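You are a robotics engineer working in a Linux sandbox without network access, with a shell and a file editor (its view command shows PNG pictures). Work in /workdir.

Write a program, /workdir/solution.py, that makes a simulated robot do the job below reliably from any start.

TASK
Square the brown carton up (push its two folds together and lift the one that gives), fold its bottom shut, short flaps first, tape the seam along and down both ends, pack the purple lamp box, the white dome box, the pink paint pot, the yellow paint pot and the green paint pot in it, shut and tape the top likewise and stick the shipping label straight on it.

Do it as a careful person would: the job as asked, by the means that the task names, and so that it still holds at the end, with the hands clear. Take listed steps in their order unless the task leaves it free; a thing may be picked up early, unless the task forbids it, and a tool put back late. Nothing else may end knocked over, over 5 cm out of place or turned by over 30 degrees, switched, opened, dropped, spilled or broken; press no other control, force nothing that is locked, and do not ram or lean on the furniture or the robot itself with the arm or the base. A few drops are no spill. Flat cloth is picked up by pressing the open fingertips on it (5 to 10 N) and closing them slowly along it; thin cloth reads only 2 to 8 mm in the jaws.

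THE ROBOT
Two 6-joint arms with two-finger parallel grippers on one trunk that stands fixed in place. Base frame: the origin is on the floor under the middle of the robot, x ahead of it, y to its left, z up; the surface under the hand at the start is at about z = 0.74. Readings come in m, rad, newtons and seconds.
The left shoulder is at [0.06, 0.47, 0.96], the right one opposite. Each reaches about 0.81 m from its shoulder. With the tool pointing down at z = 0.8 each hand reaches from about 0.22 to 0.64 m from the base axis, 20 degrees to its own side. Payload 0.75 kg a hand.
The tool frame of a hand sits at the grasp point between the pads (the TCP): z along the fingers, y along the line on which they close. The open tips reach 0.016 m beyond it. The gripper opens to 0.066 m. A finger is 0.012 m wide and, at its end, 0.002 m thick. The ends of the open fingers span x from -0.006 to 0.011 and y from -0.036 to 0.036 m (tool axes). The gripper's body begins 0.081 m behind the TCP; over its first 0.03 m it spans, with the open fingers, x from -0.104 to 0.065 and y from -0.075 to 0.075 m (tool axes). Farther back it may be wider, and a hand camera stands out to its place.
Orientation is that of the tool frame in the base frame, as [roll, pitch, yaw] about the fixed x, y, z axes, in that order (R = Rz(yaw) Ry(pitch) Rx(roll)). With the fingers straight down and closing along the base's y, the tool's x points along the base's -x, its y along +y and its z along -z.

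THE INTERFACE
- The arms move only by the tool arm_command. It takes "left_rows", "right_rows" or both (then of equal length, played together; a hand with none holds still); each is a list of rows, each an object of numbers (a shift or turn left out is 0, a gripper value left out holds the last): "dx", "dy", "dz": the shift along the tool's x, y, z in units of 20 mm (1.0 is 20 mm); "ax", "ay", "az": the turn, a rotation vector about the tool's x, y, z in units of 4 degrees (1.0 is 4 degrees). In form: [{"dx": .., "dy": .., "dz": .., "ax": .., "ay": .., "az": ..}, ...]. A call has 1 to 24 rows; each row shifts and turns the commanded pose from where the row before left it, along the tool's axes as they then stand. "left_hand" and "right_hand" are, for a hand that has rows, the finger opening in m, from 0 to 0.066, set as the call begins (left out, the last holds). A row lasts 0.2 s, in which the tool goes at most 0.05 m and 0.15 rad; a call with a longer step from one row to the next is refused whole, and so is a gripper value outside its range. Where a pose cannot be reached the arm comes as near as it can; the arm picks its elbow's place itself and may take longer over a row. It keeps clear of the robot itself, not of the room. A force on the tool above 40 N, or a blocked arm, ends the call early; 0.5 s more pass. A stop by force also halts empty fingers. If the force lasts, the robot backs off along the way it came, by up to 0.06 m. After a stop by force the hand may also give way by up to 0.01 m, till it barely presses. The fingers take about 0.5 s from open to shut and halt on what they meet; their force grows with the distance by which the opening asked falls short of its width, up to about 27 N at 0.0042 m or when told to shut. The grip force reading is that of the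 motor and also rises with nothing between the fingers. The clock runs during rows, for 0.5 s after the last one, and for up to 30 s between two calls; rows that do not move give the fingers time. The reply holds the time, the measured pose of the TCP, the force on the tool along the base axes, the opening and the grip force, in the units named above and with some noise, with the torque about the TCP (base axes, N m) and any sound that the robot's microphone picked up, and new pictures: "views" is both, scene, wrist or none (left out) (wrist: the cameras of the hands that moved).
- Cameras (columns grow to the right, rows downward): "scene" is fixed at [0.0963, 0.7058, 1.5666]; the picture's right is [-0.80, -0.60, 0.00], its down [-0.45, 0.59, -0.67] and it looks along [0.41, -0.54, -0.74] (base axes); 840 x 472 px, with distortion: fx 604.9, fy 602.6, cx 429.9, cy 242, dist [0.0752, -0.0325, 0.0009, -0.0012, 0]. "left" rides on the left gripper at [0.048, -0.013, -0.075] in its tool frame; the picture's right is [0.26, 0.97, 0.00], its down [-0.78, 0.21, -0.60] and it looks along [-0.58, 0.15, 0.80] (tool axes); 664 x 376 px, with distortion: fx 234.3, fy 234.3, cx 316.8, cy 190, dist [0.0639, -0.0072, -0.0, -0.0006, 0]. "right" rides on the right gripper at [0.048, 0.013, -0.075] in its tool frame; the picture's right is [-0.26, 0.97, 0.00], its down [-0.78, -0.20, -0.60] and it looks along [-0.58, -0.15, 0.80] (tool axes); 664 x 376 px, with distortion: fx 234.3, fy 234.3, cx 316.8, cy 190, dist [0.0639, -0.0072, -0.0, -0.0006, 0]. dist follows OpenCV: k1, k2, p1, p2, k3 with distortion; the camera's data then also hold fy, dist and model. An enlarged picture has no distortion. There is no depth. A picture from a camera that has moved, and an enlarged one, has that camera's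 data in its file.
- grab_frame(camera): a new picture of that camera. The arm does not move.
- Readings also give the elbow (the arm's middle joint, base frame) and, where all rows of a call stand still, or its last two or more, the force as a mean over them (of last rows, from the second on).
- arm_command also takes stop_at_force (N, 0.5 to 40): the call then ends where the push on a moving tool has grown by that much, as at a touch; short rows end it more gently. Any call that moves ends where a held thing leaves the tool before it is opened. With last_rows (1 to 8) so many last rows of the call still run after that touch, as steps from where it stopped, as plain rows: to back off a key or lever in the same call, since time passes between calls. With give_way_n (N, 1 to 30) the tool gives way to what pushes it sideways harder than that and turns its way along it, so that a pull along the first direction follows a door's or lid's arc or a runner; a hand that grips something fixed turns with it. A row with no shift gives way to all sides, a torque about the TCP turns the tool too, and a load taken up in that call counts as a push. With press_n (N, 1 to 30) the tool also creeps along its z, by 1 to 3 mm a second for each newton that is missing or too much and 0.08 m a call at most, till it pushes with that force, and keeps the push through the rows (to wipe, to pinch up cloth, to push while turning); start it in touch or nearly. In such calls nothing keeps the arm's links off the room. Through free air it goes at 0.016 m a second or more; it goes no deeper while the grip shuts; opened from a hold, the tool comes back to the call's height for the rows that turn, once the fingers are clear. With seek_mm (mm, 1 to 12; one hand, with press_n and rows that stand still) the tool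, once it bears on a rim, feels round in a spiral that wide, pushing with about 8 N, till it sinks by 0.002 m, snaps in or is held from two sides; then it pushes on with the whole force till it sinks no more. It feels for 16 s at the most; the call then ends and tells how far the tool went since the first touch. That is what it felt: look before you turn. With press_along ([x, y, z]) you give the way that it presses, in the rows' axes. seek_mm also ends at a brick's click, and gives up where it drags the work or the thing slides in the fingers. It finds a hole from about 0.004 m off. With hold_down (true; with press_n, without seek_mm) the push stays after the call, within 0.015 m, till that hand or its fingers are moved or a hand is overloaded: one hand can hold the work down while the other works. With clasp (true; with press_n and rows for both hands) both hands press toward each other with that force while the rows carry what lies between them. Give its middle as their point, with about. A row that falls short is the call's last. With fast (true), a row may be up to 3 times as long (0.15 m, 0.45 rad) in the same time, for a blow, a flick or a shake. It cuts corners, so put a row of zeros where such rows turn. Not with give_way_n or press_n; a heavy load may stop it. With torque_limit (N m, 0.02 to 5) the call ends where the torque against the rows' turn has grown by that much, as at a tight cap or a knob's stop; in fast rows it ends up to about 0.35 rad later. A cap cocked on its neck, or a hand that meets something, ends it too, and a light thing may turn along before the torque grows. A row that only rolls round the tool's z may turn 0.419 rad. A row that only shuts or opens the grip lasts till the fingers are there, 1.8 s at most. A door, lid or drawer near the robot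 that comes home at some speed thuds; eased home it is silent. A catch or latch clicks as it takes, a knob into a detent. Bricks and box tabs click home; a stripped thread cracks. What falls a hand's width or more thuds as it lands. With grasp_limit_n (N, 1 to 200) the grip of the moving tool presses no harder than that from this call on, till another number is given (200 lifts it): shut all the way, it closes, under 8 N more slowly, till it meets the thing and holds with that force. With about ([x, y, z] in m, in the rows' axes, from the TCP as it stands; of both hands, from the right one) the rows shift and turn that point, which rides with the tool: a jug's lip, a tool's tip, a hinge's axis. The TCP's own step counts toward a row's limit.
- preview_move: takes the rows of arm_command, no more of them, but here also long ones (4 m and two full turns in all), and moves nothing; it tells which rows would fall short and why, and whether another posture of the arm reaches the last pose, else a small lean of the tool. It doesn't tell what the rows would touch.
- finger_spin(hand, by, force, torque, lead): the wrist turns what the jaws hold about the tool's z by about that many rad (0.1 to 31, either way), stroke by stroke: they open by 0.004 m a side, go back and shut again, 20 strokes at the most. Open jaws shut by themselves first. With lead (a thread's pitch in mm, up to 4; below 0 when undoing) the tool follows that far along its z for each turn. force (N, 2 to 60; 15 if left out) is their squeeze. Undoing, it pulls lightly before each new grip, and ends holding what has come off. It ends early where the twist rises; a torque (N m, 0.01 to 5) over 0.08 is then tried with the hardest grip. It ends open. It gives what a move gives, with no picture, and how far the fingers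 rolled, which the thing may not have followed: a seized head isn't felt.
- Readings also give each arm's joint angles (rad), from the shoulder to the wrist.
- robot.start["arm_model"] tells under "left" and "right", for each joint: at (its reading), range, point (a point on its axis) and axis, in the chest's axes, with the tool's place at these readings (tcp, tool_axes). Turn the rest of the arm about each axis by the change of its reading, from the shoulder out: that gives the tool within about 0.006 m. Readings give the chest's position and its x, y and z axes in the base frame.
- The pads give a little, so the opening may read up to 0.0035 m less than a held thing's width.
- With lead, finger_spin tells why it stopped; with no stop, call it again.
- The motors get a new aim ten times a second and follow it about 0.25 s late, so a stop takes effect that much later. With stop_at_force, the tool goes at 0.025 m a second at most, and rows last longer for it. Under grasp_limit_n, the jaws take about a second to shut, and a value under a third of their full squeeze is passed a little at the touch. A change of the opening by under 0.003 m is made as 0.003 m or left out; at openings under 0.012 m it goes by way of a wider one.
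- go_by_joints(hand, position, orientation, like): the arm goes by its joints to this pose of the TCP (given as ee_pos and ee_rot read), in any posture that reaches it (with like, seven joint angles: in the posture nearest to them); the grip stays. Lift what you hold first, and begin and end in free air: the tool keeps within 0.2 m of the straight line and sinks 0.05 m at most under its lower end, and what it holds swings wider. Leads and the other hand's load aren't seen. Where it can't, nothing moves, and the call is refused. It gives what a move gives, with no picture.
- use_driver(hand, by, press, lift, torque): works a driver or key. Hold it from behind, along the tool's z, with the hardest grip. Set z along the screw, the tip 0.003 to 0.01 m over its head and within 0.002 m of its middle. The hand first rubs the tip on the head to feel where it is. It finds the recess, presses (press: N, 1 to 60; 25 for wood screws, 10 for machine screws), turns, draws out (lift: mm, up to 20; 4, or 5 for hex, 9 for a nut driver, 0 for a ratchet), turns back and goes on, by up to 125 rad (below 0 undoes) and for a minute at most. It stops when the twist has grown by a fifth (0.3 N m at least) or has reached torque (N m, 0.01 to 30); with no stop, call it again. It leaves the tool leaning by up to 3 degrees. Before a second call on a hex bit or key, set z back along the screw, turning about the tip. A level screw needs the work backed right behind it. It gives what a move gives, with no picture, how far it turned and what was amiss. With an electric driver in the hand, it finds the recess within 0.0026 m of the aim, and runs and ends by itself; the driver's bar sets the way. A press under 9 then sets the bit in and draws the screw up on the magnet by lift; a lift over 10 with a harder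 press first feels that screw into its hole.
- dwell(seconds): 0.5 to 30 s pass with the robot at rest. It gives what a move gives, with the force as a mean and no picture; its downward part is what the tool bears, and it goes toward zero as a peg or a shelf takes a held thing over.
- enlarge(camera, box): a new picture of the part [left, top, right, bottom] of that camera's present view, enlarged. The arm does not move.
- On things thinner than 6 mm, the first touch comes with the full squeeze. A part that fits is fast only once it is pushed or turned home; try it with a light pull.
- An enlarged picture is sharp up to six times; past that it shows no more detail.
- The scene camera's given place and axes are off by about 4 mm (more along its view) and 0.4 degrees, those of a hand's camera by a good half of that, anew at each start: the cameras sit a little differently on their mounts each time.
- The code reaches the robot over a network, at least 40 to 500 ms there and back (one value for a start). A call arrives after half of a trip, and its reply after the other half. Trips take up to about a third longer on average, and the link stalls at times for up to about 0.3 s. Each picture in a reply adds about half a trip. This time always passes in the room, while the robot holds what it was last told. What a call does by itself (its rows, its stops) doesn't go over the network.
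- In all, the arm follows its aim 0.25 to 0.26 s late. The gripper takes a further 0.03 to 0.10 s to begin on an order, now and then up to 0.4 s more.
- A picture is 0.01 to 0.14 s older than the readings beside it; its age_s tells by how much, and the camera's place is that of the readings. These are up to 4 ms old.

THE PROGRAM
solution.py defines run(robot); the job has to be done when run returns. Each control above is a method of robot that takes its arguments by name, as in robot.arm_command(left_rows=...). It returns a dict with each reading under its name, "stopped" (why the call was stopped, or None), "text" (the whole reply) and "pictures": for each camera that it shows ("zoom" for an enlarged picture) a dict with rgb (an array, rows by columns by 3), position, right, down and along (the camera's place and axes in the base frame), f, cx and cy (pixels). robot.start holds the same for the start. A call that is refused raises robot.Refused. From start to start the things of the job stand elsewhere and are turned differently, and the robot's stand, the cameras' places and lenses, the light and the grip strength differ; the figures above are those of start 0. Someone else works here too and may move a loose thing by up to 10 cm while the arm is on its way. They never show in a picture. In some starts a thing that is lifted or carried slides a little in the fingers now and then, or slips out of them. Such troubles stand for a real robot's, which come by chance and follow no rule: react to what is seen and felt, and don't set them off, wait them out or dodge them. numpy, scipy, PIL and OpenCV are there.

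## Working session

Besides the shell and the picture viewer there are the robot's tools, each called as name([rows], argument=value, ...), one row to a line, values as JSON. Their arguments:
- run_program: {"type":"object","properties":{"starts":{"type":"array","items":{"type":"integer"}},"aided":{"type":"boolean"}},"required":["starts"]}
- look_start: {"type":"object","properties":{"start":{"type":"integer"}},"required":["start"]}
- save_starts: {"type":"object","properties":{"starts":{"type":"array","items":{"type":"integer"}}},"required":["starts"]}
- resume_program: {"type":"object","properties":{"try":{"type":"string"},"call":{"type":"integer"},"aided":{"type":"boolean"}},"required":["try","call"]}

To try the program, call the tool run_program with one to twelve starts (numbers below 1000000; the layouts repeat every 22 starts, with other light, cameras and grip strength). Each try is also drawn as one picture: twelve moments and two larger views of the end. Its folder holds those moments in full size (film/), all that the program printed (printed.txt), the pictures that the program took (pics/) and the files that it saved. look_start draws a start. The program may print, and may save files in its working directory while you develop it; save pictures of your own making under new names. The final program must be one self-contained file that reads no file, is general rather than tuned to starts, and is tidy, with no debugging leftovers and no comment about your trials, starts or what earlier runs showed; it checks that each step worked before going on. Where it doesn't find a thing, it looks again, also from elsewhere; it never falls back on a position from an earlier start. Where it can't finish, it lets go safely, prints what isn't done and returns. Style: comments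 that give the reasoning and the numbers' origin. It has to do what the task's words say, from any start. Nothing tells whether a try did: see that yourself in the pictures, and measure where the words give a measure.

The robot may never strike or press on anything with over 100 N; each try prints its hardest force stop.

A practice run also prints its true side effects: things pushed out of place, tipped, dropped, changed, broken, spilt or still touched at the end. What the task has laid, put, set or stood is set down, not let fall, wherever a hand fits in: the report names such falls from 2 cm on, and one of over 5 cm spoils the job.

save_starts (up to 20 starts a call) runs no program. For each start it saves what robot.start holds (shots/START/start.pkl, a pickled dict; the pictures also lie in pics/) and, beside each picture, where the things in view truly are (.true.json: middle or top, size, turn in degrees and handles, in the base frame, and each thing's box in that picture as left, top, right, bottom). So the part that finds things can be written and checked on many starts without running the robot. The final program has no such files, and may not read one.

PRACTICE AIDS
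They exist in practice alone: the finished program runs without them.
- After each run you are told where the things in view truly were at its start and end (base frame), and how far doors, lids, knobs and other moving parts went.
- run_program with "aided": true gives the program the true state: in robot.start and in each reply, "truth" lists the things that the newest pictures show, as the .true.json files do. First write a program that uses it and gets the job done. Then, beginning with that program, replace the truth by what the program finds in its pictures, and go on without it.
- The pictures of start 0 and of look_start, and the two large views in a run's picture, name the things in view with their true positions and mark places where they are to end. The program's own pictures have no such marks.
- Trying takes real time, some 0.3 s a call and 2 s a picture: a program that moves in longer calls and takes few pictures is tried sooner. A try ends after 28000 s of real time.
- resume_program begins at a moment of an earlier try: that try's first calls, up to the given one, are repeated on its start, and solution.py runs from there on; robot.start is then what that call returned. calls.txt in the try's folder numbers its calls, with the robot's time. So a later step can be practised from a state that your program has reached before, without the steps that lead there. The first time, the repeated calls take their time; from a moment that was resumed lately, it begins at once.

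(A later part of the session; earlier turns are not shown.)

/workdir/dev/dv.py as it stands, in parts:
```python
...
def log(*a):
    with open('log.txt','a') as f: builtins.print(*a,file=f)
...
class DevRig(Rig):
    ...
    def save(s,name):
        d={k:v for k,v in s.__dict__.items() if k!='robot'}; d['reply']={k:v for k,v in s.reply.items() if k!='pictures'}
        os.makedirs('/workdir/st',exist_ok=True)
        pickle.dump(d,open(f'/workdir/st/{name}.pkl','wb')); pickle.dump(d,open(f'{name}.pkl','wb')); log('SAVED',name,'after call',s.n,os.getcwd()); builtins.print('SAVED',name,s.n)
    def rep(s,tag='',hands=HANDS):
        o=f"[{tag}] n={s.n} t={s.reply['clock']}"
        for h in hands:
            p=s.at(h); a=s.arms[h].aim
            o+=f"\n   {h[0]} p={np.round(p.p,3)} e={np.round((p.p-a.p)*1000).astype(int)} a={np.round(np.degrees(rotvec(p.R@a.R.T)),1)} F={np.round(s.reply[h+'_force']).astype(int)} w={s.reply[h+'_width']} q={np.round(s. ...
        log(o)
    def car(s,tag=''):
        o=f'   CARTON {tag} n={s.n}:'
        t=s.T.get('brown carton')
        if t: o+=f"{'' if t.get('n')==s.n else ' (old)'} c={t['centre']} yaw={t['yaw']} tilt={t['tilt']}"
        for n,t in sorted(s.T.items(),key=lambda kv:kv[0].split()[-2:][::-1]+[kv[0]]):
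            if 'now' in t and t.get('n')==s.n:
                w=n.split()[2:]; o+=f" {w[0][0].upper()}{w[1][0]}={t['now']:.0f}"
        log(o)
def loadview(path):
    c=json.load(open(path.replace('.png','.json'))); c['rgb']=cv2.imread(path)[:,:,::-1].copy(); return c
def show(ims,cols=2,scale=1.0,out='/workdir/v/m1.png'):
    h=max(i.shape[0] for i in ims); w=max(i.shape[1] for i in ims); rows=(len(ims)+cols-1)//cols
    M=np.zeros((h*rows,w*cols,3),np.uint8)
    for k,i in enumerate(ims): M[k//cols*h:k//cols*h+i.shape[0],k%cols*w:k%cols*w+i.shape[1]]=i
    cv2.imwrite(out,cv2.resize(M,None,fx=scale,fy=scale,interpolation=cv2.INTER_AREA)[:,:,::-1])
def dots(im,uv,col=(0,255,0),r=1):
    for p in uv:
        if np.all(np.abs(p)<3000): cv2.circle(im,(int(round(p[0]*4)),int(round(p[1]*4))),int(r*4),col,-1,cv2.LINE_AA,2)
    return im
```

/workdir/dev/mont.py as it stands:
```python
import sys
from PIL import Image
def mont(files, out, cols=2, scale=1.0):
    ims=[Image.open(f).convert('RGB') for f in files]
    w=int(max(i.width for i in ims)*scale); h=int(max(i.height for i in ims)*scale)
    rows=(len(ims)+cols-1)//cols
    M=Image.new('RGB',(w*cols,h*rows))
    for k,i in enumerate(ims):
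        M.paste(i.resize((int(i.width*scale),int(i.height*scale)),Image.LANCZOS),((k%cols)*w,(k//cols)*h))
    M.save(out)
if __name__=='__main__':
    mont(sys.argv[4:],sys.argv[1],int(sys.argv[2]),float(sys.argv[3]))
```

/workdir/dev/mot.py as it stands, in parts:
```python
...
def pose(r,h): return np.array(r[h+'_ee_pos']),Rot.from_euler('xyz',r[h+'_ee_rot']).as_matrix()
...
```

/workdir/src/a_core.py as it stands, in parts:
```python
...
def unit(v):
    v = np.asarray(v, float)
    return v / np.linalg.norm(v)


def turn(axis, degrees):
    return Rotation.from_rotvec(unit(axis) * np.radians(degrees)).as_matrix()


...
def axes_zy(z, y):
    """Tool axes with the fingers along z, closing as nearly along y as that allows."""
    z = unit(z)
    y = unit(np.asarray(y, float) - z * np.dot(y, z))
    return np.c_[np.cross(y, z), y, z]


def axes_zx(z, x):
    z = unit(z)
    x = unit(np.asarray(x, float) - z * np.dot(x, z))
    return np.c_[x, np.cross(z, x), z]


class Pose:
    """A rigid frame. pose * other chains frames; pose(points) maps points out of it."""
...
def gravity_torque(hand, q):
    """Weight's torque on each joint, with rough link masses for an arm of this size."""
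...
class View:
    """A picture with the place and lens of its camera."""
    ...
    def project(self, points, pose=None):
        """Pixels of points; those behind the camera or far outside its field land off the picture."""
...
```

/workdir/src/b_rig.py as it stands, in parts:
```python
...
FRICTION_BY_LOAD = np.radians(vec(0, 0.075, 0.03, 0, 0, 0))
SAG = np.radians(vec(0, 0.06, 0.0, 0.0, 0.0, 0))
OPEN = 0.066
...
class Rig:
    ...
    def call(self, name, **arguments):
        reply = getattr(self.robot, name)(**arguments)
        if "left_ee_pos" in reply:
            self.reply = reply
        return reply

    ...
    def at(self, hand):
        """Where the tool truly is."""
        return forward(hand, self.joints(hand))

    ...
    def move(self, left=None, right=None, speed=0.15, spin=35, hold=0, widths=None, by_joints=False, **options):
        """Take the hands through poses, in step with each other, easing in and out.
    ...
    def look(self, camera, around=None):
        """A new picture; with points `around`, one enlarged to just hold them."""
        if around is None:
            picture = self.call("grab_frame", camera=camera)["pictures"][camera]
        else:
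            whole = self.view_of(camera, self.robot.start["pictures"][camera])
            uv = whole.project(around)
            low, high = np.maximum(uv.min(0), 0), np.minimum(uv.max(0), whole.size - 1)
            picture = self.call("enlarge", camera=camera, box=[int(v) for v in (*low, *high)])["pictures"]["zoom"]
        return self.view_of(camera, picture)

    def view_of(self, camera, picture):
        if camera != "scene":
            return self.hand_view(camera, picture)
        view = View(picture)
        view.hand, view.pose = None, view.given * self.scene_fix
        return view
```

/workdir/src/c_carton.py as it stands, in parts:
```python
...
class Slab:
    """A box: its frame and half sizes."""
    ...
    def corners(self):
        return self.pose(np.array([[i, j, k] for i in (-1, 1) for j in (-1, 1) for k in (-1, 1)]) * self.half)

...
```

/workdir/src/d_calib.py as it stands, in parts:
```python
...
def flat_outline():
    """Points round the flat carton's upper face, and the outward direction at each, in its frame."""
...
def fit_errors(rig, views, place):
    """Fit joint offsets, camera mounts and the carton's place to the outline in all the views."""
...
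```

```bash
cd /workdir; cat runs/008_start11/log.txt
```

```text
[park] n=3 t=5.5
   l p=[0.275 0.523 1.067] e=[ 0 -2 -4] a=[-0.2  0.5 -0.2] F=[4 0 3] w=0.0661 q=[-0.24 -0.55  2.06  0.    1.5   0.  ]
   r p=[ 0.277 -0.525  1.066] e=[ 2  0 -4] a=[0.2 0.7 0.2] F=[5 0 2] w=0.0661 q=[-0.25 -0.54  2.05  0.    1.49 -0.  ]
[0.485  0.     0.0524]
[c] n=6 t=10.1
   l p=[0.299 0.199 1.074] e=[-1 -1 -6] a=[ 0.9  0.7 -0.2] F=[-3  4 -2] w=0.0661 q=[ 0.86 -0.2   1.78 -0.02  1.24  0.02]
[c] n=7 t=12.7
   l p=[0.501 0.221 1.009] e=[  1   1 -11] a=[0.8 1.4 0.1] F=[-8  3 -4] w=0.0661 q=[ 0.38  0.54  1.    0.36  1.62 -0.98]
[c] n=8 t=15.8
   l p=[0.478 0.301 0.919] e=[ -2   1 -11] a=[0.5 1.6 0. ] F=[ 3 -1  2] w=0.0661 q=[ 0.04  0.59  1.46  0.85  1.55 -0.72]
[c] n=9 t=18.6
   l p=[0.399 0.141 0.992] e=[-1  1 -8] a=[ 0.6  0.7 -0.2] F=[ 6 -3  0] w=0.0661 q=[0.58 0.25 1.56 0.5  1.16 0.41]
[c] n=10 t=22.5
   l p=[0.299 0.162 0.936] e=[-1  2 -4] a=[0.8 0.7 0.2] F=[ 2 -5 -1] w=0.0661 q=[ 1.1  -0.05  2.2  -0.7   0.62  0.44]
[c] n=11 t=26.0
   l p=[0.299 0.321 0.997] e=[-1  1 -3] a=[0.5 0.3 0.1] F=[ 3 -4  1] w=0.0661 q=[ 0.45 -0.67  2.55  0.3   0.54 -1.48]
[c] n=13 t=33.8
   r p=[ 0.301 -0.2    1.073] e=[ 1  0 -7] a=[-0.8  0.5 -0. ] F=[-3 -4 -2] w=0.0661 q=[ 0.85 -0.2   1.78 -0.02  1.24  0.02]
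[c] n=14 t=36.3
   r p=[ 0.5   -0.222  1.011] e=[ 0 -2 -9] a=[-0.7  1.3 -0.1] F=[-8 -3 -4] w=0.0661 q=[ 0.37  0.53  1.    0.36  1.62 -0.98]
[c] n=15 t=39.4
   r p=[ 0.479 -0.301  0.92 ] e=[ -1  -1 -10] a=[-0.5  1.  -0.1] F=[0 0 2] w=0.0661 q=[ 0.04  0.58  1.46  0.85  1.55 -0.72]
[c] n=16 t=42.2
   r p=[ 0.4   -0.142  0.99 ] e=[  0  -2 -10] a=[-0.5  1.1  0. ] F=[6 3 0] w=0.0661 q=[0.58 0.26 1.55 0.51 1.16 0.41]
[c] n=17 t=46.1
   r p=[ 0.299 -0.162  0.934] e=[-1 -2 -6] a=[-0.8  0.4 -0.3] F=[ 3  5 -1] w=0.0661 q=[ 1.11 -0.05  2.2  -0.72  0.62  0.45]
[c] n=18 t=49.6
   r p=[ 0.298 -0.321  0.997] e=[-2 -1 -3] a=[-0.3  0.4  0.1] F=[4 3 2] w=0.0661 q=[ 0.44 -0.67  2.55  0.32  0.55 -1.5 ]
5.186608076095581 [0.73 0.78 0.68 0.92 0.58 0.61 0.88 0.8  0.7  0.81 0.65 0.67 0.77] 0.25642184999266004 [0.4811 0.0816 0.7435] {'name': 'brown carton', 'centre': [0.48, 0.085, 0.742], 'size': [0.24, 0.101, 0.004], 'yaw': -90.0, 'tilt': 0, 'foot_top_z': [0.74, 0.743], 'n': 19}
left [ 0.9443  0.2165 -0.378  -1.1142 -0.8993  3.1845] [ 1.2945 -0.226   0.7489] [-0.0252  0.0228 -0.0144]
right [-1.2302  0.028  -0.1407  2.3606  0.8416 -2.6156] [ 1.0288 -0.6219  1.0072] [0.0325 0.4132 0.2832]
SAVED cal after call 19 /workdir/runs/008_start11
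```

```bash
cd /workdir/dev; python3 - <<'E'
from dv import *
st=pickle.load(open('../st/cal.pkl','rb'))
for h,q,r,d in st['track']:
    print(h[0],np.degrees(r-q).round(1),d.round(1),gravity_torque(h,q).round(1))
views,place,T=pickle.load(open('../runs/008_start11/views.pkl','rb'))
class R: pass
g=R(); g.arms={h:Arm(h) for h in HANDS}
c,sh,res=fit_errors(g,views,place)
P,N=flat_outline()
show([dots(v.rgb.copy(),v.project(c.pose(P))) for v in views[1:7]],3,0.75)
E
```

```text
l [ 0.4  0.7  0.1 -0.1  0.3  0.2] [ 1.  1. -1. -1. -1.  1.] [0.  3.4 3.5 0.  0.2 0. ]
l [-0.1  1.3 -0.2 -0.2  0.5  0.2] [-1.  1. -1.  1.  1. -1.] [ 0.   7.1  3.3 -0.2  0.   0. ]
l [-0.   1.2  0.2 -0.4 -0.1  0.2] [-1.  1.  1.  1. -1.  1.] [ 0.   6.8  2.8 -0.4 -0.2  0. ]
l [ 0.   0.7  0.4 -0.1 -0.1 -0.3] [ 1. -1.  1. -1. -1.  1.] [ 0.   5.8  3.3 -0.2  0.1  0. ]
l [-0.1  0.5  0.   0.8  0.4 -0.6] [ 1. -1.  1. -1. -1.  1.] [0.  3.8 3.  0.2 0.1 0. ]
l [ 0.2  0.1  0.4 -0.8 -0.2  0.7] [-1. -1.  1.  1. -1. -1.] [ 0.   0.9  3.5 -0.1  0.3  0. ]
r [ 0.   0.7  0.3 -0.1 -0.1  0. ] [ 1.  1. -1. -1. -1.  1.] [0.  3.4 3.5 0.  0.2 0. ]
r [-0.1  1.  -0.  -0.1  0.5  0.1] [-1.  1. -1.  1.  1. -1.] [ 0.   7.1  3.3 -0.2  0.   0. ]
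r [-0.   0.9  0.4 -0.4 -0.4  0. ] [-1.  1.  1.  1. -1.  1.] [ 0.   6.8  2.8 -0.4 -0.2  0. ]
r [-0.3  1.   0.3  0.2  0.  -0.4] [ 1. -1.  1. -1. -1.  1.] [ 0.   5.8  3.3 -0.2  0.1  0. ]
r [ 0.1  0.7  0.2 -0.2  0.2  0.5] [ 1. -1.  1. -1. -1.  1.] [0.  3.8 3.  0.2 0.1 0. ]
r [ 0.1  0.   0.4 -0.1  0.1 -0. ] [-1. -1.  1.  1. -1. -1.] [ 0.   0.9  3.5 -0.1  0.3  0. ]
```

View /workdir/v/m1.png

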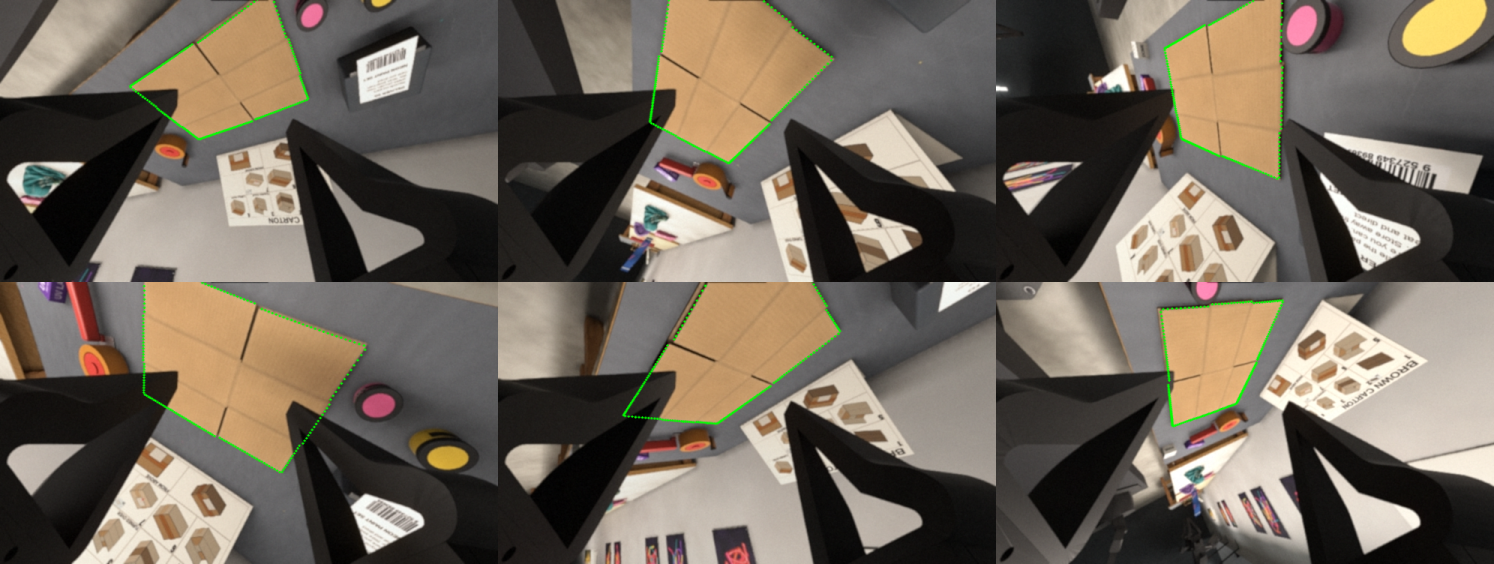

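```bash
cd /workdir; sed -i 's/SAG = np.radians(vec(0, 0.06, 0.0, 0.0, 0.0, 0))/SAG = np.radians(vec(0, 0.21, 0.07, 0.3, 0.3, 0))/' src/b_rig.py
cat > solution.py <<'E'
import sys; sys.path.insert(0,'/workdir/dev')
from dv import *
def run(robot):
    g=DevRig(robot,'/workdir/st/cal.pkl'); log(robot.start.keys(), robot.start['pictures'].keys())
    sv=g.look('scene'); eye=sv.pose.p; out=[]
    p=vec(0.55,-0.12,1.0); s=unit(p-eye)
    z=unit(np.cross(s,np.cross(vec(0.5,0.8,0),s)))
    for R,w in ((axes_zy(z,s),0.066),(axes_zx(z,s),0.066),(axes_zx(z,s),0.0)):
        g.move(right=Pose(p,R),by_joints=True,hold=2,widths={'right':w}); g.rep()
        P=g.at('right'); uv=sv.project(Slab(P*Pose([0,0,-0.09]),(0.12,0.1,0.12)).corners())
        v=g.view_of('scene',g.call('enlarge',camera='scene',box=[int(x) for x in (*uv.min(0),*uv.max(0))])['pictures']['zoom'])
        out.append((P,v))
    out.append((P,g.look('right')))
    pickle.dump(out,open('views.pkl','wb'))
E
```

```text
(no output)
```

resume_program(try="008_start11", call=19, aided=true)

```text
start 11: the program ran to its end; ended at 70 s after 9 calls; force stops 0; side effects: none; picture: runs/009_start11/film.png
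truly, at the start (base frame, m): brown carton middle [0.48, 0.085, 0.742], turned -90.0 degrees; purple lamp box middle [0.445, -0.481, 0.756], turned 147.0 degrees; brown carton inside top [0.435, 0.085, 0.828], turned -90.0 degrees; white dome box middle [0.313, -0.424, 0.76], turned 169.0 degrees; pink paint pot middle [0.404, 0.252, 0.76], turned 4.0 degrees; yellow paint pot middle [0.43, 0.347, 0.76], turned -136.0 degrees; green paint pot middle [0.457, 0.494, 0.76], turned -67.0 degrees; shipping label middle [0.555, 0.34, 0.815], turned -90.0 degrees; brown carton back bottom flap middle [0.386, -0.085, 0.752], turned to 0.0 degrees (shut 90.0, open 0.0); brown carton left bottom flap middle [0.39, 0.12, 0.749], turned to 0.0 degrees (shut 90.0, open 0.0); label feeder middle [0.581, 0.34, 0.777], turned -90.0 degrees; brown carton right bottom flap middle [0.39, -0.12, 0.745], turned to -0.0 degrees (shut 90.0, open 0.0); brown carton left wall middle [0.48, 0.12, 0.749], turned to 2.0 degrees (shut 90.0, open 0.0); brown carton front bottom flap middle [0.386, 0.085, 0.742], turned to 0.0 degrees (shut 90.0, open 0.0); brown carton back wall middle [0.48, -0.085, 0.752], turned to 178.0 degrees (shut 90.0, open 0.0); brown carton right wall middle [0.48, -0.12, 0.745], turned to 2.0 degrees (shut 90.0, open 0.0)
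truly, at the end (base frame, m): brown carton middle [0.48, 0.085, 0.742], turned -90.0 degrees; purple lamp box middle [0.445, -0.481, 0.756], turned 147.0 degrees; brown carton inside top [0.435, 0.085, 0.828], turned -90.0 degrees; white dome box middle [0.313, -0.424, 0.76], turned 169.0 degrees; pink paint pot middle [0.404, 0.252, 0.76], turned 4.0 degrees; yellow paint pot middle [0.43, 0.347, 0.76], turned -136.0 degrees; green paint pot middle [0.457, 0.494, 0.76], turned -67.0 degrees; shipping label middle [0.555, 0.34, 0.815], turned -90.0 degrees; brown carton back top flap middle [0.574, -0.085, 0.752], turned to 0.0 degrees (shut 90.0, open 0.0); brown carton right top flap middle [0.57, -0.12, 0.745], turned to -0.0 degrees (shut 90.0, open 0.0); brown carton back wall middle [0.48, -0.085, 0.752], turned to 178.0 degrees (shut 90.0, open 0.0); brown carton right wall middle [0.48, -0.12, 0.745], turned to 2.0 degrees (shut 90.0, open 0.0); brown carton back bottom flap middle [0.386, -0.085, 0.752], turned to 0.0 degrees (shut 90.0, open 0.0); brown carton right bottom flap middle [0.39, -0.12, 0.745], turned to -0.0 degrees (shut 90.0, open 0.0); red tape gun middle [0.559, -0.336, 0.769], turned 10.0 degrees; brown carton front top flap middle [0.574, 0.085, 0.742], turned to 0.0 degrees (shut 90.0, open 0.0)
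truly, parts that move: brown carton back bottom flap turns from 90 (shut) to 0 (open) degrees: 0 at the start, 0 to 0 on the way, 0 at the end; brown carton left bottom flap turns from 90 (shut) to 0 (open) degrees: 0 at the start, 0 to 0 on the way, 0 at the end; brown carton right bottom flap turns from 90 (shut) to 0 (open) degrees: -0 at the start, -0 to -0 on the way, -0 at the end; brown carton left wall turns from 90 (shut) to 0 (open) degrees: 2 at the start, 2 to 2 on the way, 2 at the end; brown carton front bottom flap turns from 90 (shut) to 0 (open) degrees: 0 at the start, 0 to 0 on the way, 0 at the end; brown carton back wall turns from 90 (shut) to 0 (open) degrees: 178 at the start, 178 to 178 on the way, 178 at the end; brown carton right wall turns from 90 (shut) to 0 (open) degrees: 2 at the start, 2 to 2 on the way, 2 at the end; brown carton left top flap turns from 90 (shut) to 0 (open) degrees: 0 at the start, 0 to 0 on the way, 0 at the end
```

```bash
cd /workdir; R=$(ls -d runs/* | tail -1); echo $R; cat $R/log.txt; cat $R/calls.txt | tail -3; cd dev; python3 - <<E
from dv import *
out=pickle.load(open('../$R/views.pkl','rb')); ims=[]
for k,(P,v) in enumerate(out[:3]):
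    zs=np.arange(-0.24,0.03,0.0004); us=np.arange(-0.13,0.11,0.0004)
    U,Zz=np.meshgrid(us,zs,indexing='ij')
    pts=np.stack([U,0*U,Zz],-1) if k==0 else np.stack([0*U,U,Zz],-1)
    uv=v.project(P(pts.reshape(-1,3))).reshape(*U.shape,2).astype(np.float32)
    im=cv2.remap(v.rgb,uv[...,0],uv[...,1],cv2.INTER_LINEAR); im=(255*(im/255.)**0.5).astype(np.uint8)
    for z in np.arange(-0.22,0.03,0.02):
        x=int(round((z+0.24)/0.0004)); cv2.putText(im,f'{z*1000:.0f}',(x-12,12),0,0.35,(255,255,0))
        for u in np.arange(-0.12,0.11,0.02):
            y=int(round((u+0.13)/0.0004)); cv2.circle(im,(x,y),1,(255,255,0),-1); cv2.putText(im,f'{u*1000:.0f}',(2,y+4),0,0.35,(255,255,0))
    ims.append(im)
show(ims+[out[3][1].rgb],2)
E
```

```text
runs/009_start11
dict_keys(['stopped', 'text', 'clock', 'left_ee_pos', 'left_ee_rot', 'left_force', 'left_wrist_torque', 'left_width', 'left_finger_force', 'left_joint angles', 'left_elbow', 'right_ee_pos', 'right_ee_rot', 'right_force', 'right_wrist_torque', 'right_width', 'right_finger_force', 'right_joint angles', 'right_elbow', "right joints allow a turn about the tool's z of", 'chest position', 'chest axes', 'truth', 'pictures', 'arm_model']) dict_keys([])
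[] n=22 t=62.2
   l p=[0.28  0.526 1.069] e=[ 1  0 -3] a=[-0.1  0.9  0. ] F=[ 0 -1  0] w=0.0661 q=[-0.23 -0.53  2.04 -0.02  1.49  0.06]
   r p=[ 0.55  -0.12   1.002] e=[0 0 2] a=[-0.  -0.1 -0.1] F=[-4 -3  3] w=0.0661 q=[ 0.54  0.98  1.44 -0.26 -1.75 -1.21]
[] n=24 t=66.8
   l p=[0.28  0.526 1.069] e=[ 1  0 -3] a=[-0.1  0.9  0.1] F=[0 0 0] w=0.0661 q=[-0.23 -0.53  2.04 -0.02  1.49  0.06]
   r p=[ 0.549 -0.118  1.001] e=[-1  2  1] a=[-0.1 -0.4  0.2] F=[-2 -1  2] w=0.0661 q=[ 0.54  0.99  1.43 -0.27 -1.75  0.36]
[] n=26 t=69.4
   l p=[0.28  0.526 1.069] e=[ 1  0 -3] a=[-0.1  0.9  0.1] F=[0 1 1] w=0.0661 q=[-0.23 -0.53  2.04 -0.02  1.49  0.06]
   r p=[ 0.549 -0.118  1.   ] e=[-1  2  0] a=[-0.2 -0.3  0.2] F=[-2 -2  2] w=0.0 q=[ 0.54  0.99  1.43 -0.27 -1.75  0.36]
26 69.4 s arm_command
27 69.7 s enlarge
28 70.2 s grab_frame
```

View /workdir/v/m1.png

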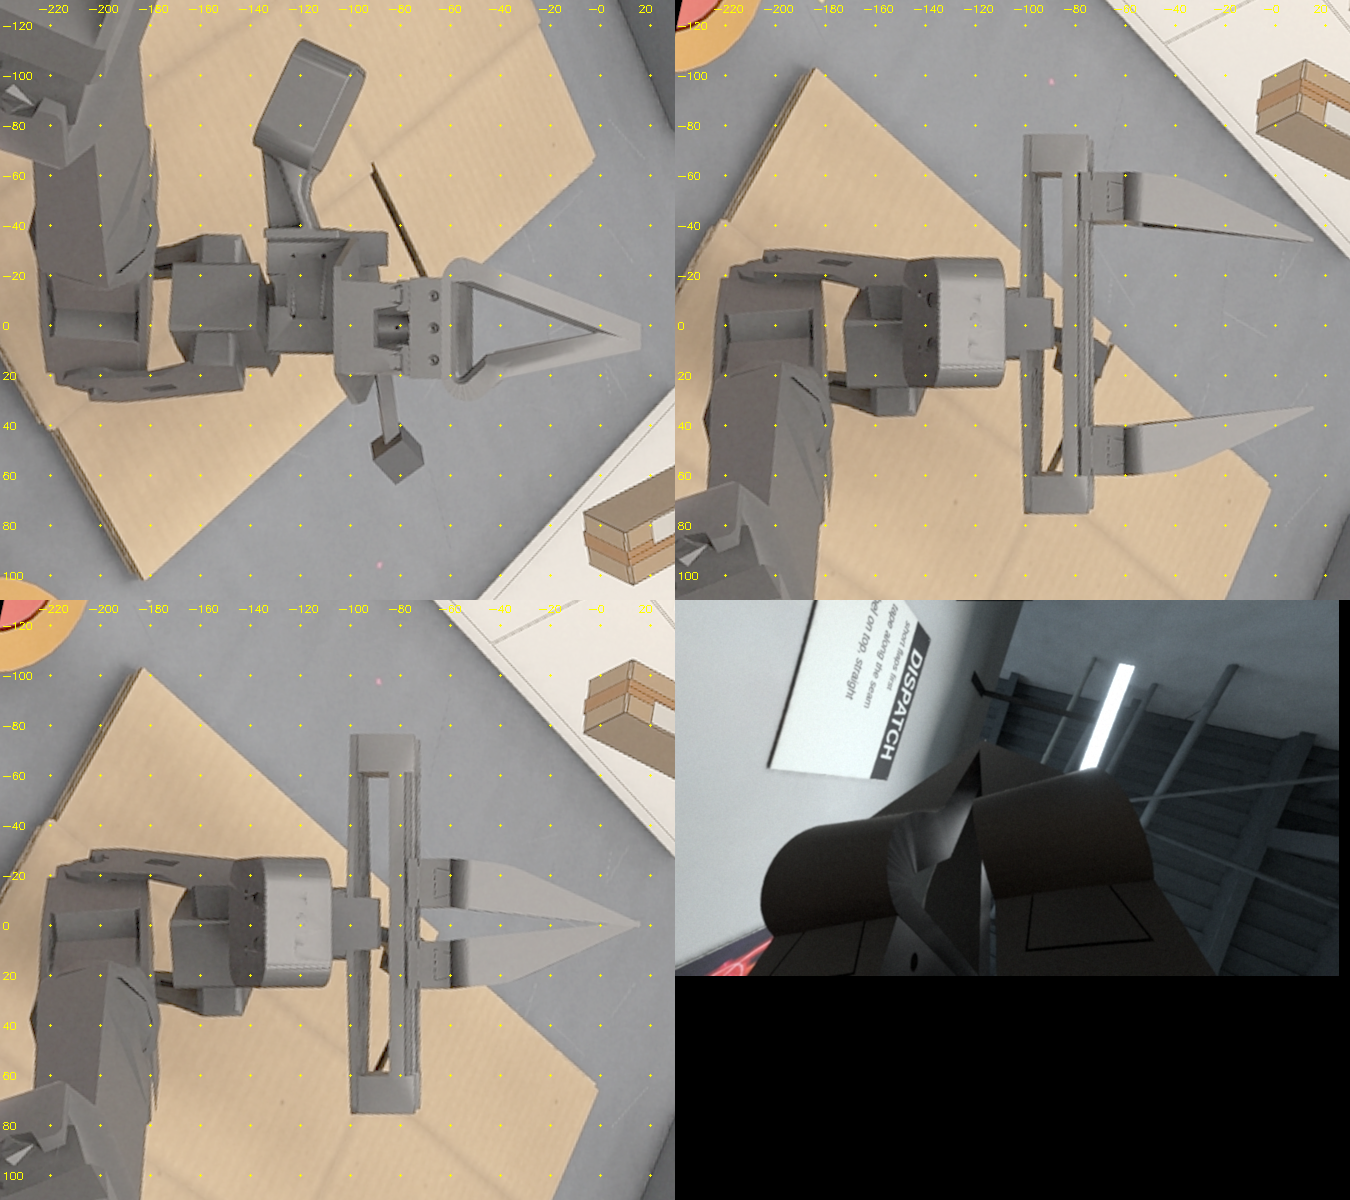

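```bash
cd /workdir; cat >> dev/dv.py <<'E'
def tipped(p,R,tip=(0.004,0,0.016)): return Pose(np.array(p,float)-R@np.array(tip,float),R)
def snap(g,c=(0.47,0.03,0.83),r=(0.2,0.27,0.12)):
    if not hasattr(g,'sv'): g.sv=View(loadview(sorted(glob.glob('pics/000_scene.png') or glob.glob('/workdir/runs/008_start11/pics/000_scene.png'))[0]))
    uv=g.sv.project(Slab(Pose(c),r).corners()); lo=np.maximum(uv.min(0),0); hi=np.minimum(uv.max(0),g.sv.size-1)
    return g.view_of('scene',g.call('enlarge',camera='scene',box=[int(x) for x in (*lo,*hi)])['pictures']['zoom'])
E
cat > dev/last.sh <<'E'
#!/bin/bash
# usage: last.sh [cols] [scale]  : shows the log and a montage of the newest run
cd /workdir; R=$(ls -d runs/* | tail -1); echo $R $(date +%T); cat $R/log.txt | cut -c1-${W:-170}
F=$(ls $R/pics/*.png 2>/dev/null | grep -v /000_); [ -n "$F" ] && python3 dev/mont.py v/m1.png ${1:-3} ${2:-0.6} $F
E
chmod +x dev/last.sh
cat > solution.py <<'E'
import sys; sys.path.insert(0,'/workdir/dev')
from dv import *
def run(robot):
    g=DevRig(robot,'/workdir/st/cal.pkl'); x=0.481; y0=-0.003
    RL=axes_zy(turn(X,-25)@-Z,-X); RR=axes_zy(turn(X,25)@-Z,X)
    log(RL[:,0],RR[:,0])
    L=lambda y,z: tipped([x,y+y0,z],RL,(0.010,0,0.016)); R=lambda y,z,Q=RR: tipped([x,y+y0,z],Q,(0.010,0,0.016))
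    g.move(L(0.215,0.85),R(-0.22,0.85),by_joints=True,widths={'left':0.05,'right':0.05}); g.rep()
    g.move(L(0.215,0.745),R(-0.22,0.747),speed=0.08); g.rep()
    g.move(L(0.203,0.745),R(-0.192,0.747),speed=0.03); g.rep('in'); g.car(); snap(g)
    for a in (6,12,25,45,70,90):
        t=np.radians(a); p=vec(-0.035-0.17*np.cos(t),0.7435+0.17*np.sin(t)); d=unit(vec(0.205,0.7435)-p)
        p=p+d*0.012-0.004*vec(np.sin(t),np.cos(t))
        g.move(right=R(*p,turn(X,a*0.3)@RR),speed=0.04); g.rep(f'a{a}'); g.car()
        if a in (25,90): snap(g)
    g.save('sq')
E
```

```text
(no output)
```

resume_program(try="008_start11", call=19, aided=true)

```text
start 11: the program ran to its end; ended at 77 s after 12 calls; force stops 0; side effects: parcel label is still touched; picture: runs/010_start11/film.png
truly, at the start (base frame, m): brown carton middle [0.48, 0.085, 0.742], turned -90.0 degrees; purple lamp box middle [0.445, -0.481, 0.756], turned 147.0 degrees; brown carton inside top [0.435, 0.085, 0.828], turned -90.0 degrees; white dome box middle [0.313, -0.424, 0.76], turned 169.0 degrees; pink paint pot middle [0.404, 0.252, 0.76], turned 4.0 degrees; yellow paint pot middle [0.43, 0.347, 0.76], turned -136.0 degrees; green paint pot middle [0.457, 0.494, 0.76], turned -67.0 degrees; shipping label middle [0.555, 0.34, 0.815], turned -90.0 degrees; brown carton back bottom flap middle [0.386, -0.085, 0.752], turned to 0.0 degrees (shut 90.0, open 0.0); brown carton left bottom flap middle [0.39, 0.12, 0.749], turned to 0.0 degrees (shut 90.0, open 0.0); label feeder middle [0.581, 0.34, 0.777], turned -90.0 degrees; brown carton right bottom flap middle [0.39, -0.12, 0.745], turned to -0.0 degrees (shut 90.0, open 0.0); brown carton left wall middle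 [0.48, 0.12, 0.749], turned to 2.0 degrees (shut 90.0, open 0.0); brown carton front bottom flap middle [0.386, 0.085, 0.742], turned to 0.0 degrees (shut 90.0, open 0.0); brown carton back wall middle [0.48, -0.085, 0.752], turned to 178.0 degrees (shut 90.0, open 0.0); brown carton right wall middle [0.48, -0.12, 0.745], turned to 2.0 degrees (shut 90.0, open 0.0)
truly, at the end (base frame, m): brown carton middle [0.479, 0.096, 0.742], turned -89.0 degrees; purple lamp box middle [0.445, -0.481, 0.756], turned 147.0 degrees; brown carton inside top [0.434, 0.095, 0.828], turned -89.0 degrees; white dome box middle [0.313, -0.424, 0.76], turned 169.0 degrees; pink paint pot middle [0.404, 0.252, 0.76], turned 4.0 degrees; yellow paint pot middle [0.43, 0.347, 0.76], turned -136.0 degrees; green paint pot middle [0.457, 0.494, 0.76], turned -67.0 degrees; shipping label middle [0.555, 0.34, 0.821], turned -90.0 degrees; brown carton left wall middle [0.478, 0.131, 0.749], turned to 2.0 degrees (shut 90.0, open 0.0); brown carton left top flap middle [0.568, 0.132, 0.749], turned to 0.0 degrees (shut 90.0, open 0.0); brown carton left bottom flap middle [0.388, 0.13, 0.749], turned to 0.0 degrees (shut 90.0, open 0.0); label feeder middle [0.581, 0.34, 0.777], turned -90.0 degrees; brown carton front top flap middle [0.573, 0.097, 0.742], turned to 0.0 degrees (shut 90.0, open 0.0); brown carton back wall middle [0.481, -0.074, 0.752], turned to 178.0 degrees (shut 90.0, open 0.0); brown carton front bottom flap middle [0.385, 0.095, 0.742], turned to 0.0 degrees (shut 90.0, open 0.0); brown carton right wall middle [0.481, -0.109, 0.745], turned to 2.0 degrees (shut 90.0, open 0.0)
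truly, parts that move: brown carton back bottom flap turns from 90 (shut) to 0 (open) degrees: 0 at the start, 0 to 0 on the way, 0 at the end; brown carton left bottom flap turns from 90 (shut) to 0 (open) degrees: 0 at the start, 0 to 0 on the way, 0 at the end; brown carton right bottom flap turns from 90 (shut) to 0 (open) degrees: -0 at the start, -0 to -0 on the way, -0 at the end; brown carton left wall turns from 90 (shut) to 0 (open) degrees: 2 at the start, 2 to 2 on the way, 2 at the end; brown carton front bottom flap turns from 90 (shut) to 0 (open) degrees: 0 at the start, 0 to 0 on the way, 0 at the end; brown carton back wall turns from 90 (shut) to 0 (open) degrees: 178 at the start, 178 to 178 on the way, 178 at the end; brown carton right wall turns from 90 (shut) to 0 (open) degrees: 2 at the start, 2 to 2 on the way, 2 at the end; brown carton left top flap turns from 90 (shut) to 0 (open) degrees: 0 at the start, 0 to 0 on the way, 0 at the end
SAVED sq 31
```

```bash
/workdir/dev/last.sh
```

```text
runs/010_start11 06:19:03
[ 0.     -0.9063  0.4226] [-0.      0.9063  0.4226]
[] n=20 t=58.2
   l p=[0.481 0.228 0.861] e=[0 0 0] a=[-0.1  0.2 -0.3] F=[-4  3  1] w=0.05 q=[0.36 0.49 1.62 0.52 0.94 1.63]
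   r p=[ 0.48  -0.238  0.862] e=[-1  1  2] a=[ 0.1 -0.1  0.3] F=[-4 -2  0] w=0.05 q=[0.34 0.47 1.65 0.52 0.94 1.61]
[] n=21 t=60.7
   l p=[0.486 0.227 0.77 ] e=[ 5 -1 15] a=[-0.4 -0.5  1.6] F=[-16   6  24] w=0.05 q=[0.36 0.67 1.66 0.63 0.73 1.49]
   r p=[ 0.479 -0.239  0.759] e=[-2  0  1] a=[-0.1  0.2  0.1] F=[-3 -2  2] w=0.05 q=[0.34 0.68 1.69 0.64 0.73 1.43]
[in] n=22 t=62.7
   l p=[0.491 0.226 0.771] e=[10 10 15] a=[-0.4  0.   4. ] F=[-19  15  25] w=0.0497 q=[0.36 0.68 1.64 0.63 0.73 1.54]
   r p=[ 0.481 -0.211  0.758] e=[0 0 1] a=[-0.  -0.1  0.2] F=[-5 -3  2] w=0.05 q=[0.39 0.71 1.63 0.63 0.72 1.5 ]
   CARTON  n=22: c=[0.479, 0.095, 0.742] yaw=-89.0 tilt=0 Lb=0 Rb=-0 Lt=0 Rt=-0 Bw=178 Lw=2 Rw=2
[a6] n=24 t=64.5
   l p=[0.491 0.226 0.77 ] e=[10 10 14] a=[-0.1  0.   4.1] F=[-18  16  25] w=0.0497 q=[0.36 0.68 1.64 0.62 0.73 1.55]
   r p=[ 0.481 -0.213  0.767] e=[ 0 -1  0] a=[-0.3  0.1  0.2] F=[ 6  2 -4] w=0.05 q=[0.38 0.69 1.64 0.66 0.74 1.47]
   CARTON  n=24: c=[0.479, 0.096, 0.742] yaw=-89.0 tilt=0 Lb=0 Rb=-0 Lt=0 Rt=-0 Bw=178 Lw=2 Rw=2
[a12] n=25 t=66.1
   l p=[0.492 0.226 0.769] e=[11 10 14] a=[-0.1  0.   4.3] F=[-18  15  25] w=0.0497 q=[0.36 0.68 1.64 0.62 0.72 1.55]
   r p=[ 0.48  -0.21   0.782] e=[-1 -1 -1] a=[-0.1 -0.1  0.3] F=[ 7  3 -3] w=0.05 q=[0.37 0.66 1.66 0.7  0.76 1.44]
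   CARTON  n=25: c=[0.479, 0.096, 0.742] yaw=-89.0 tilt=0 Lb=0 Rb=-0 Lt=0 Rt=-0 Bw=178 Lw=2 Rw=2
[a25] n=26 t=68.1
   l p=[0.492 0.226 0.769] e=[11 10 14] a=[-0.   0.   4.4] F=[-17  15  24] w=0.05 q=[0.36 0.68 1.64 0.62 0.72 1.56]
   r p=[ 0.479 -0.2    0.815] e=[-2 -1 -3] a=[-0.2  0.4  0.3] F=[-1 -1 -3] w=0.05 q=[0.37 0.6  1.65 0.75 0.83 1.43]
   CARTON  n=26: c=[0.479, 0.096, 0.742] yaw=-89.0 tilt=0 Lb=0 Rb=-0 Lt=0 Rt=-0 Bw=178 Lw=2 Rw=2
[a45] n=28 t=71.1
   l p=[0.493 0.225 0.77 ] e=[12  9 15] a=[-0.1 -0.1  4.4] F=[-16  13  24] w=0.05 q=[0.36 0.68 1.64 0.62 0.72 1.56]
   r p=[ 0.48  -0.166  0.863] e=[-1  1  0] a=[-0.   0.3  0.1] F=[ 1  0 -3] w=0.05 q=[0.4  0.55 1.6  0.83 0.89 1.46]
   CARTON  n=28: c=[0.479, 0.096, 0.742] yaw=-89.0 tilt=0 Lb=0 Rb=-0 Ft=0 Lt=0 Bw=178 Lw=2 Rw=2
[a70] n=29 t=73.9
   l p=[0.492 0.225 0.769] e=[11  9 14] a=[-0.   0.1  4.5] F=[-17  14  24] w=0.05 q=[0.36 0.68 1.64 0.62 0.72 1.56]
   r p=[ 0.48  -0.107  0.9  ] e=[-1  0  0] a=[-0.1  0.2  0.4] F=[-6 -4  0] w=0.05 q=[0.48 0.56 1.5  0.95 0.91 1.5 ]
   CARTON  n=29: c=[0.479, 0.096, 0.742] yaw=-89.0 tilt=0 Fb=0 Lb=0 Ft=0 Lt=0 Bw=178 Lw=2 Rw=2
[a90] n=30 t=76.5
   l p=[0.492 0.225 0.769] e=[11  9 14] a=[-0.   0.1  4.6] F=[-16  15  24] w=0.05 q=[0.36 0.68 1.64 0.62 0.72 1.56]
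   r p=[ 0.481 -0.052  0.909] e=[ 0 -1  0] a=[-0.3  0.   0.1] F=[-5 -4  1] w=0.05 q=[0.55 0.64 1.39 1.06 0.87 1.5 ]
   CARTON  n=30: c=[0.479, 0.096, 0.742] yaw=-89.0 tilt=0 Fb=0 Lb=0 Ft=0 Lt=0 Bw=178 Lw=2 Rw=2
SAVED sq after call 31 /workdir/runs/010_start11
```

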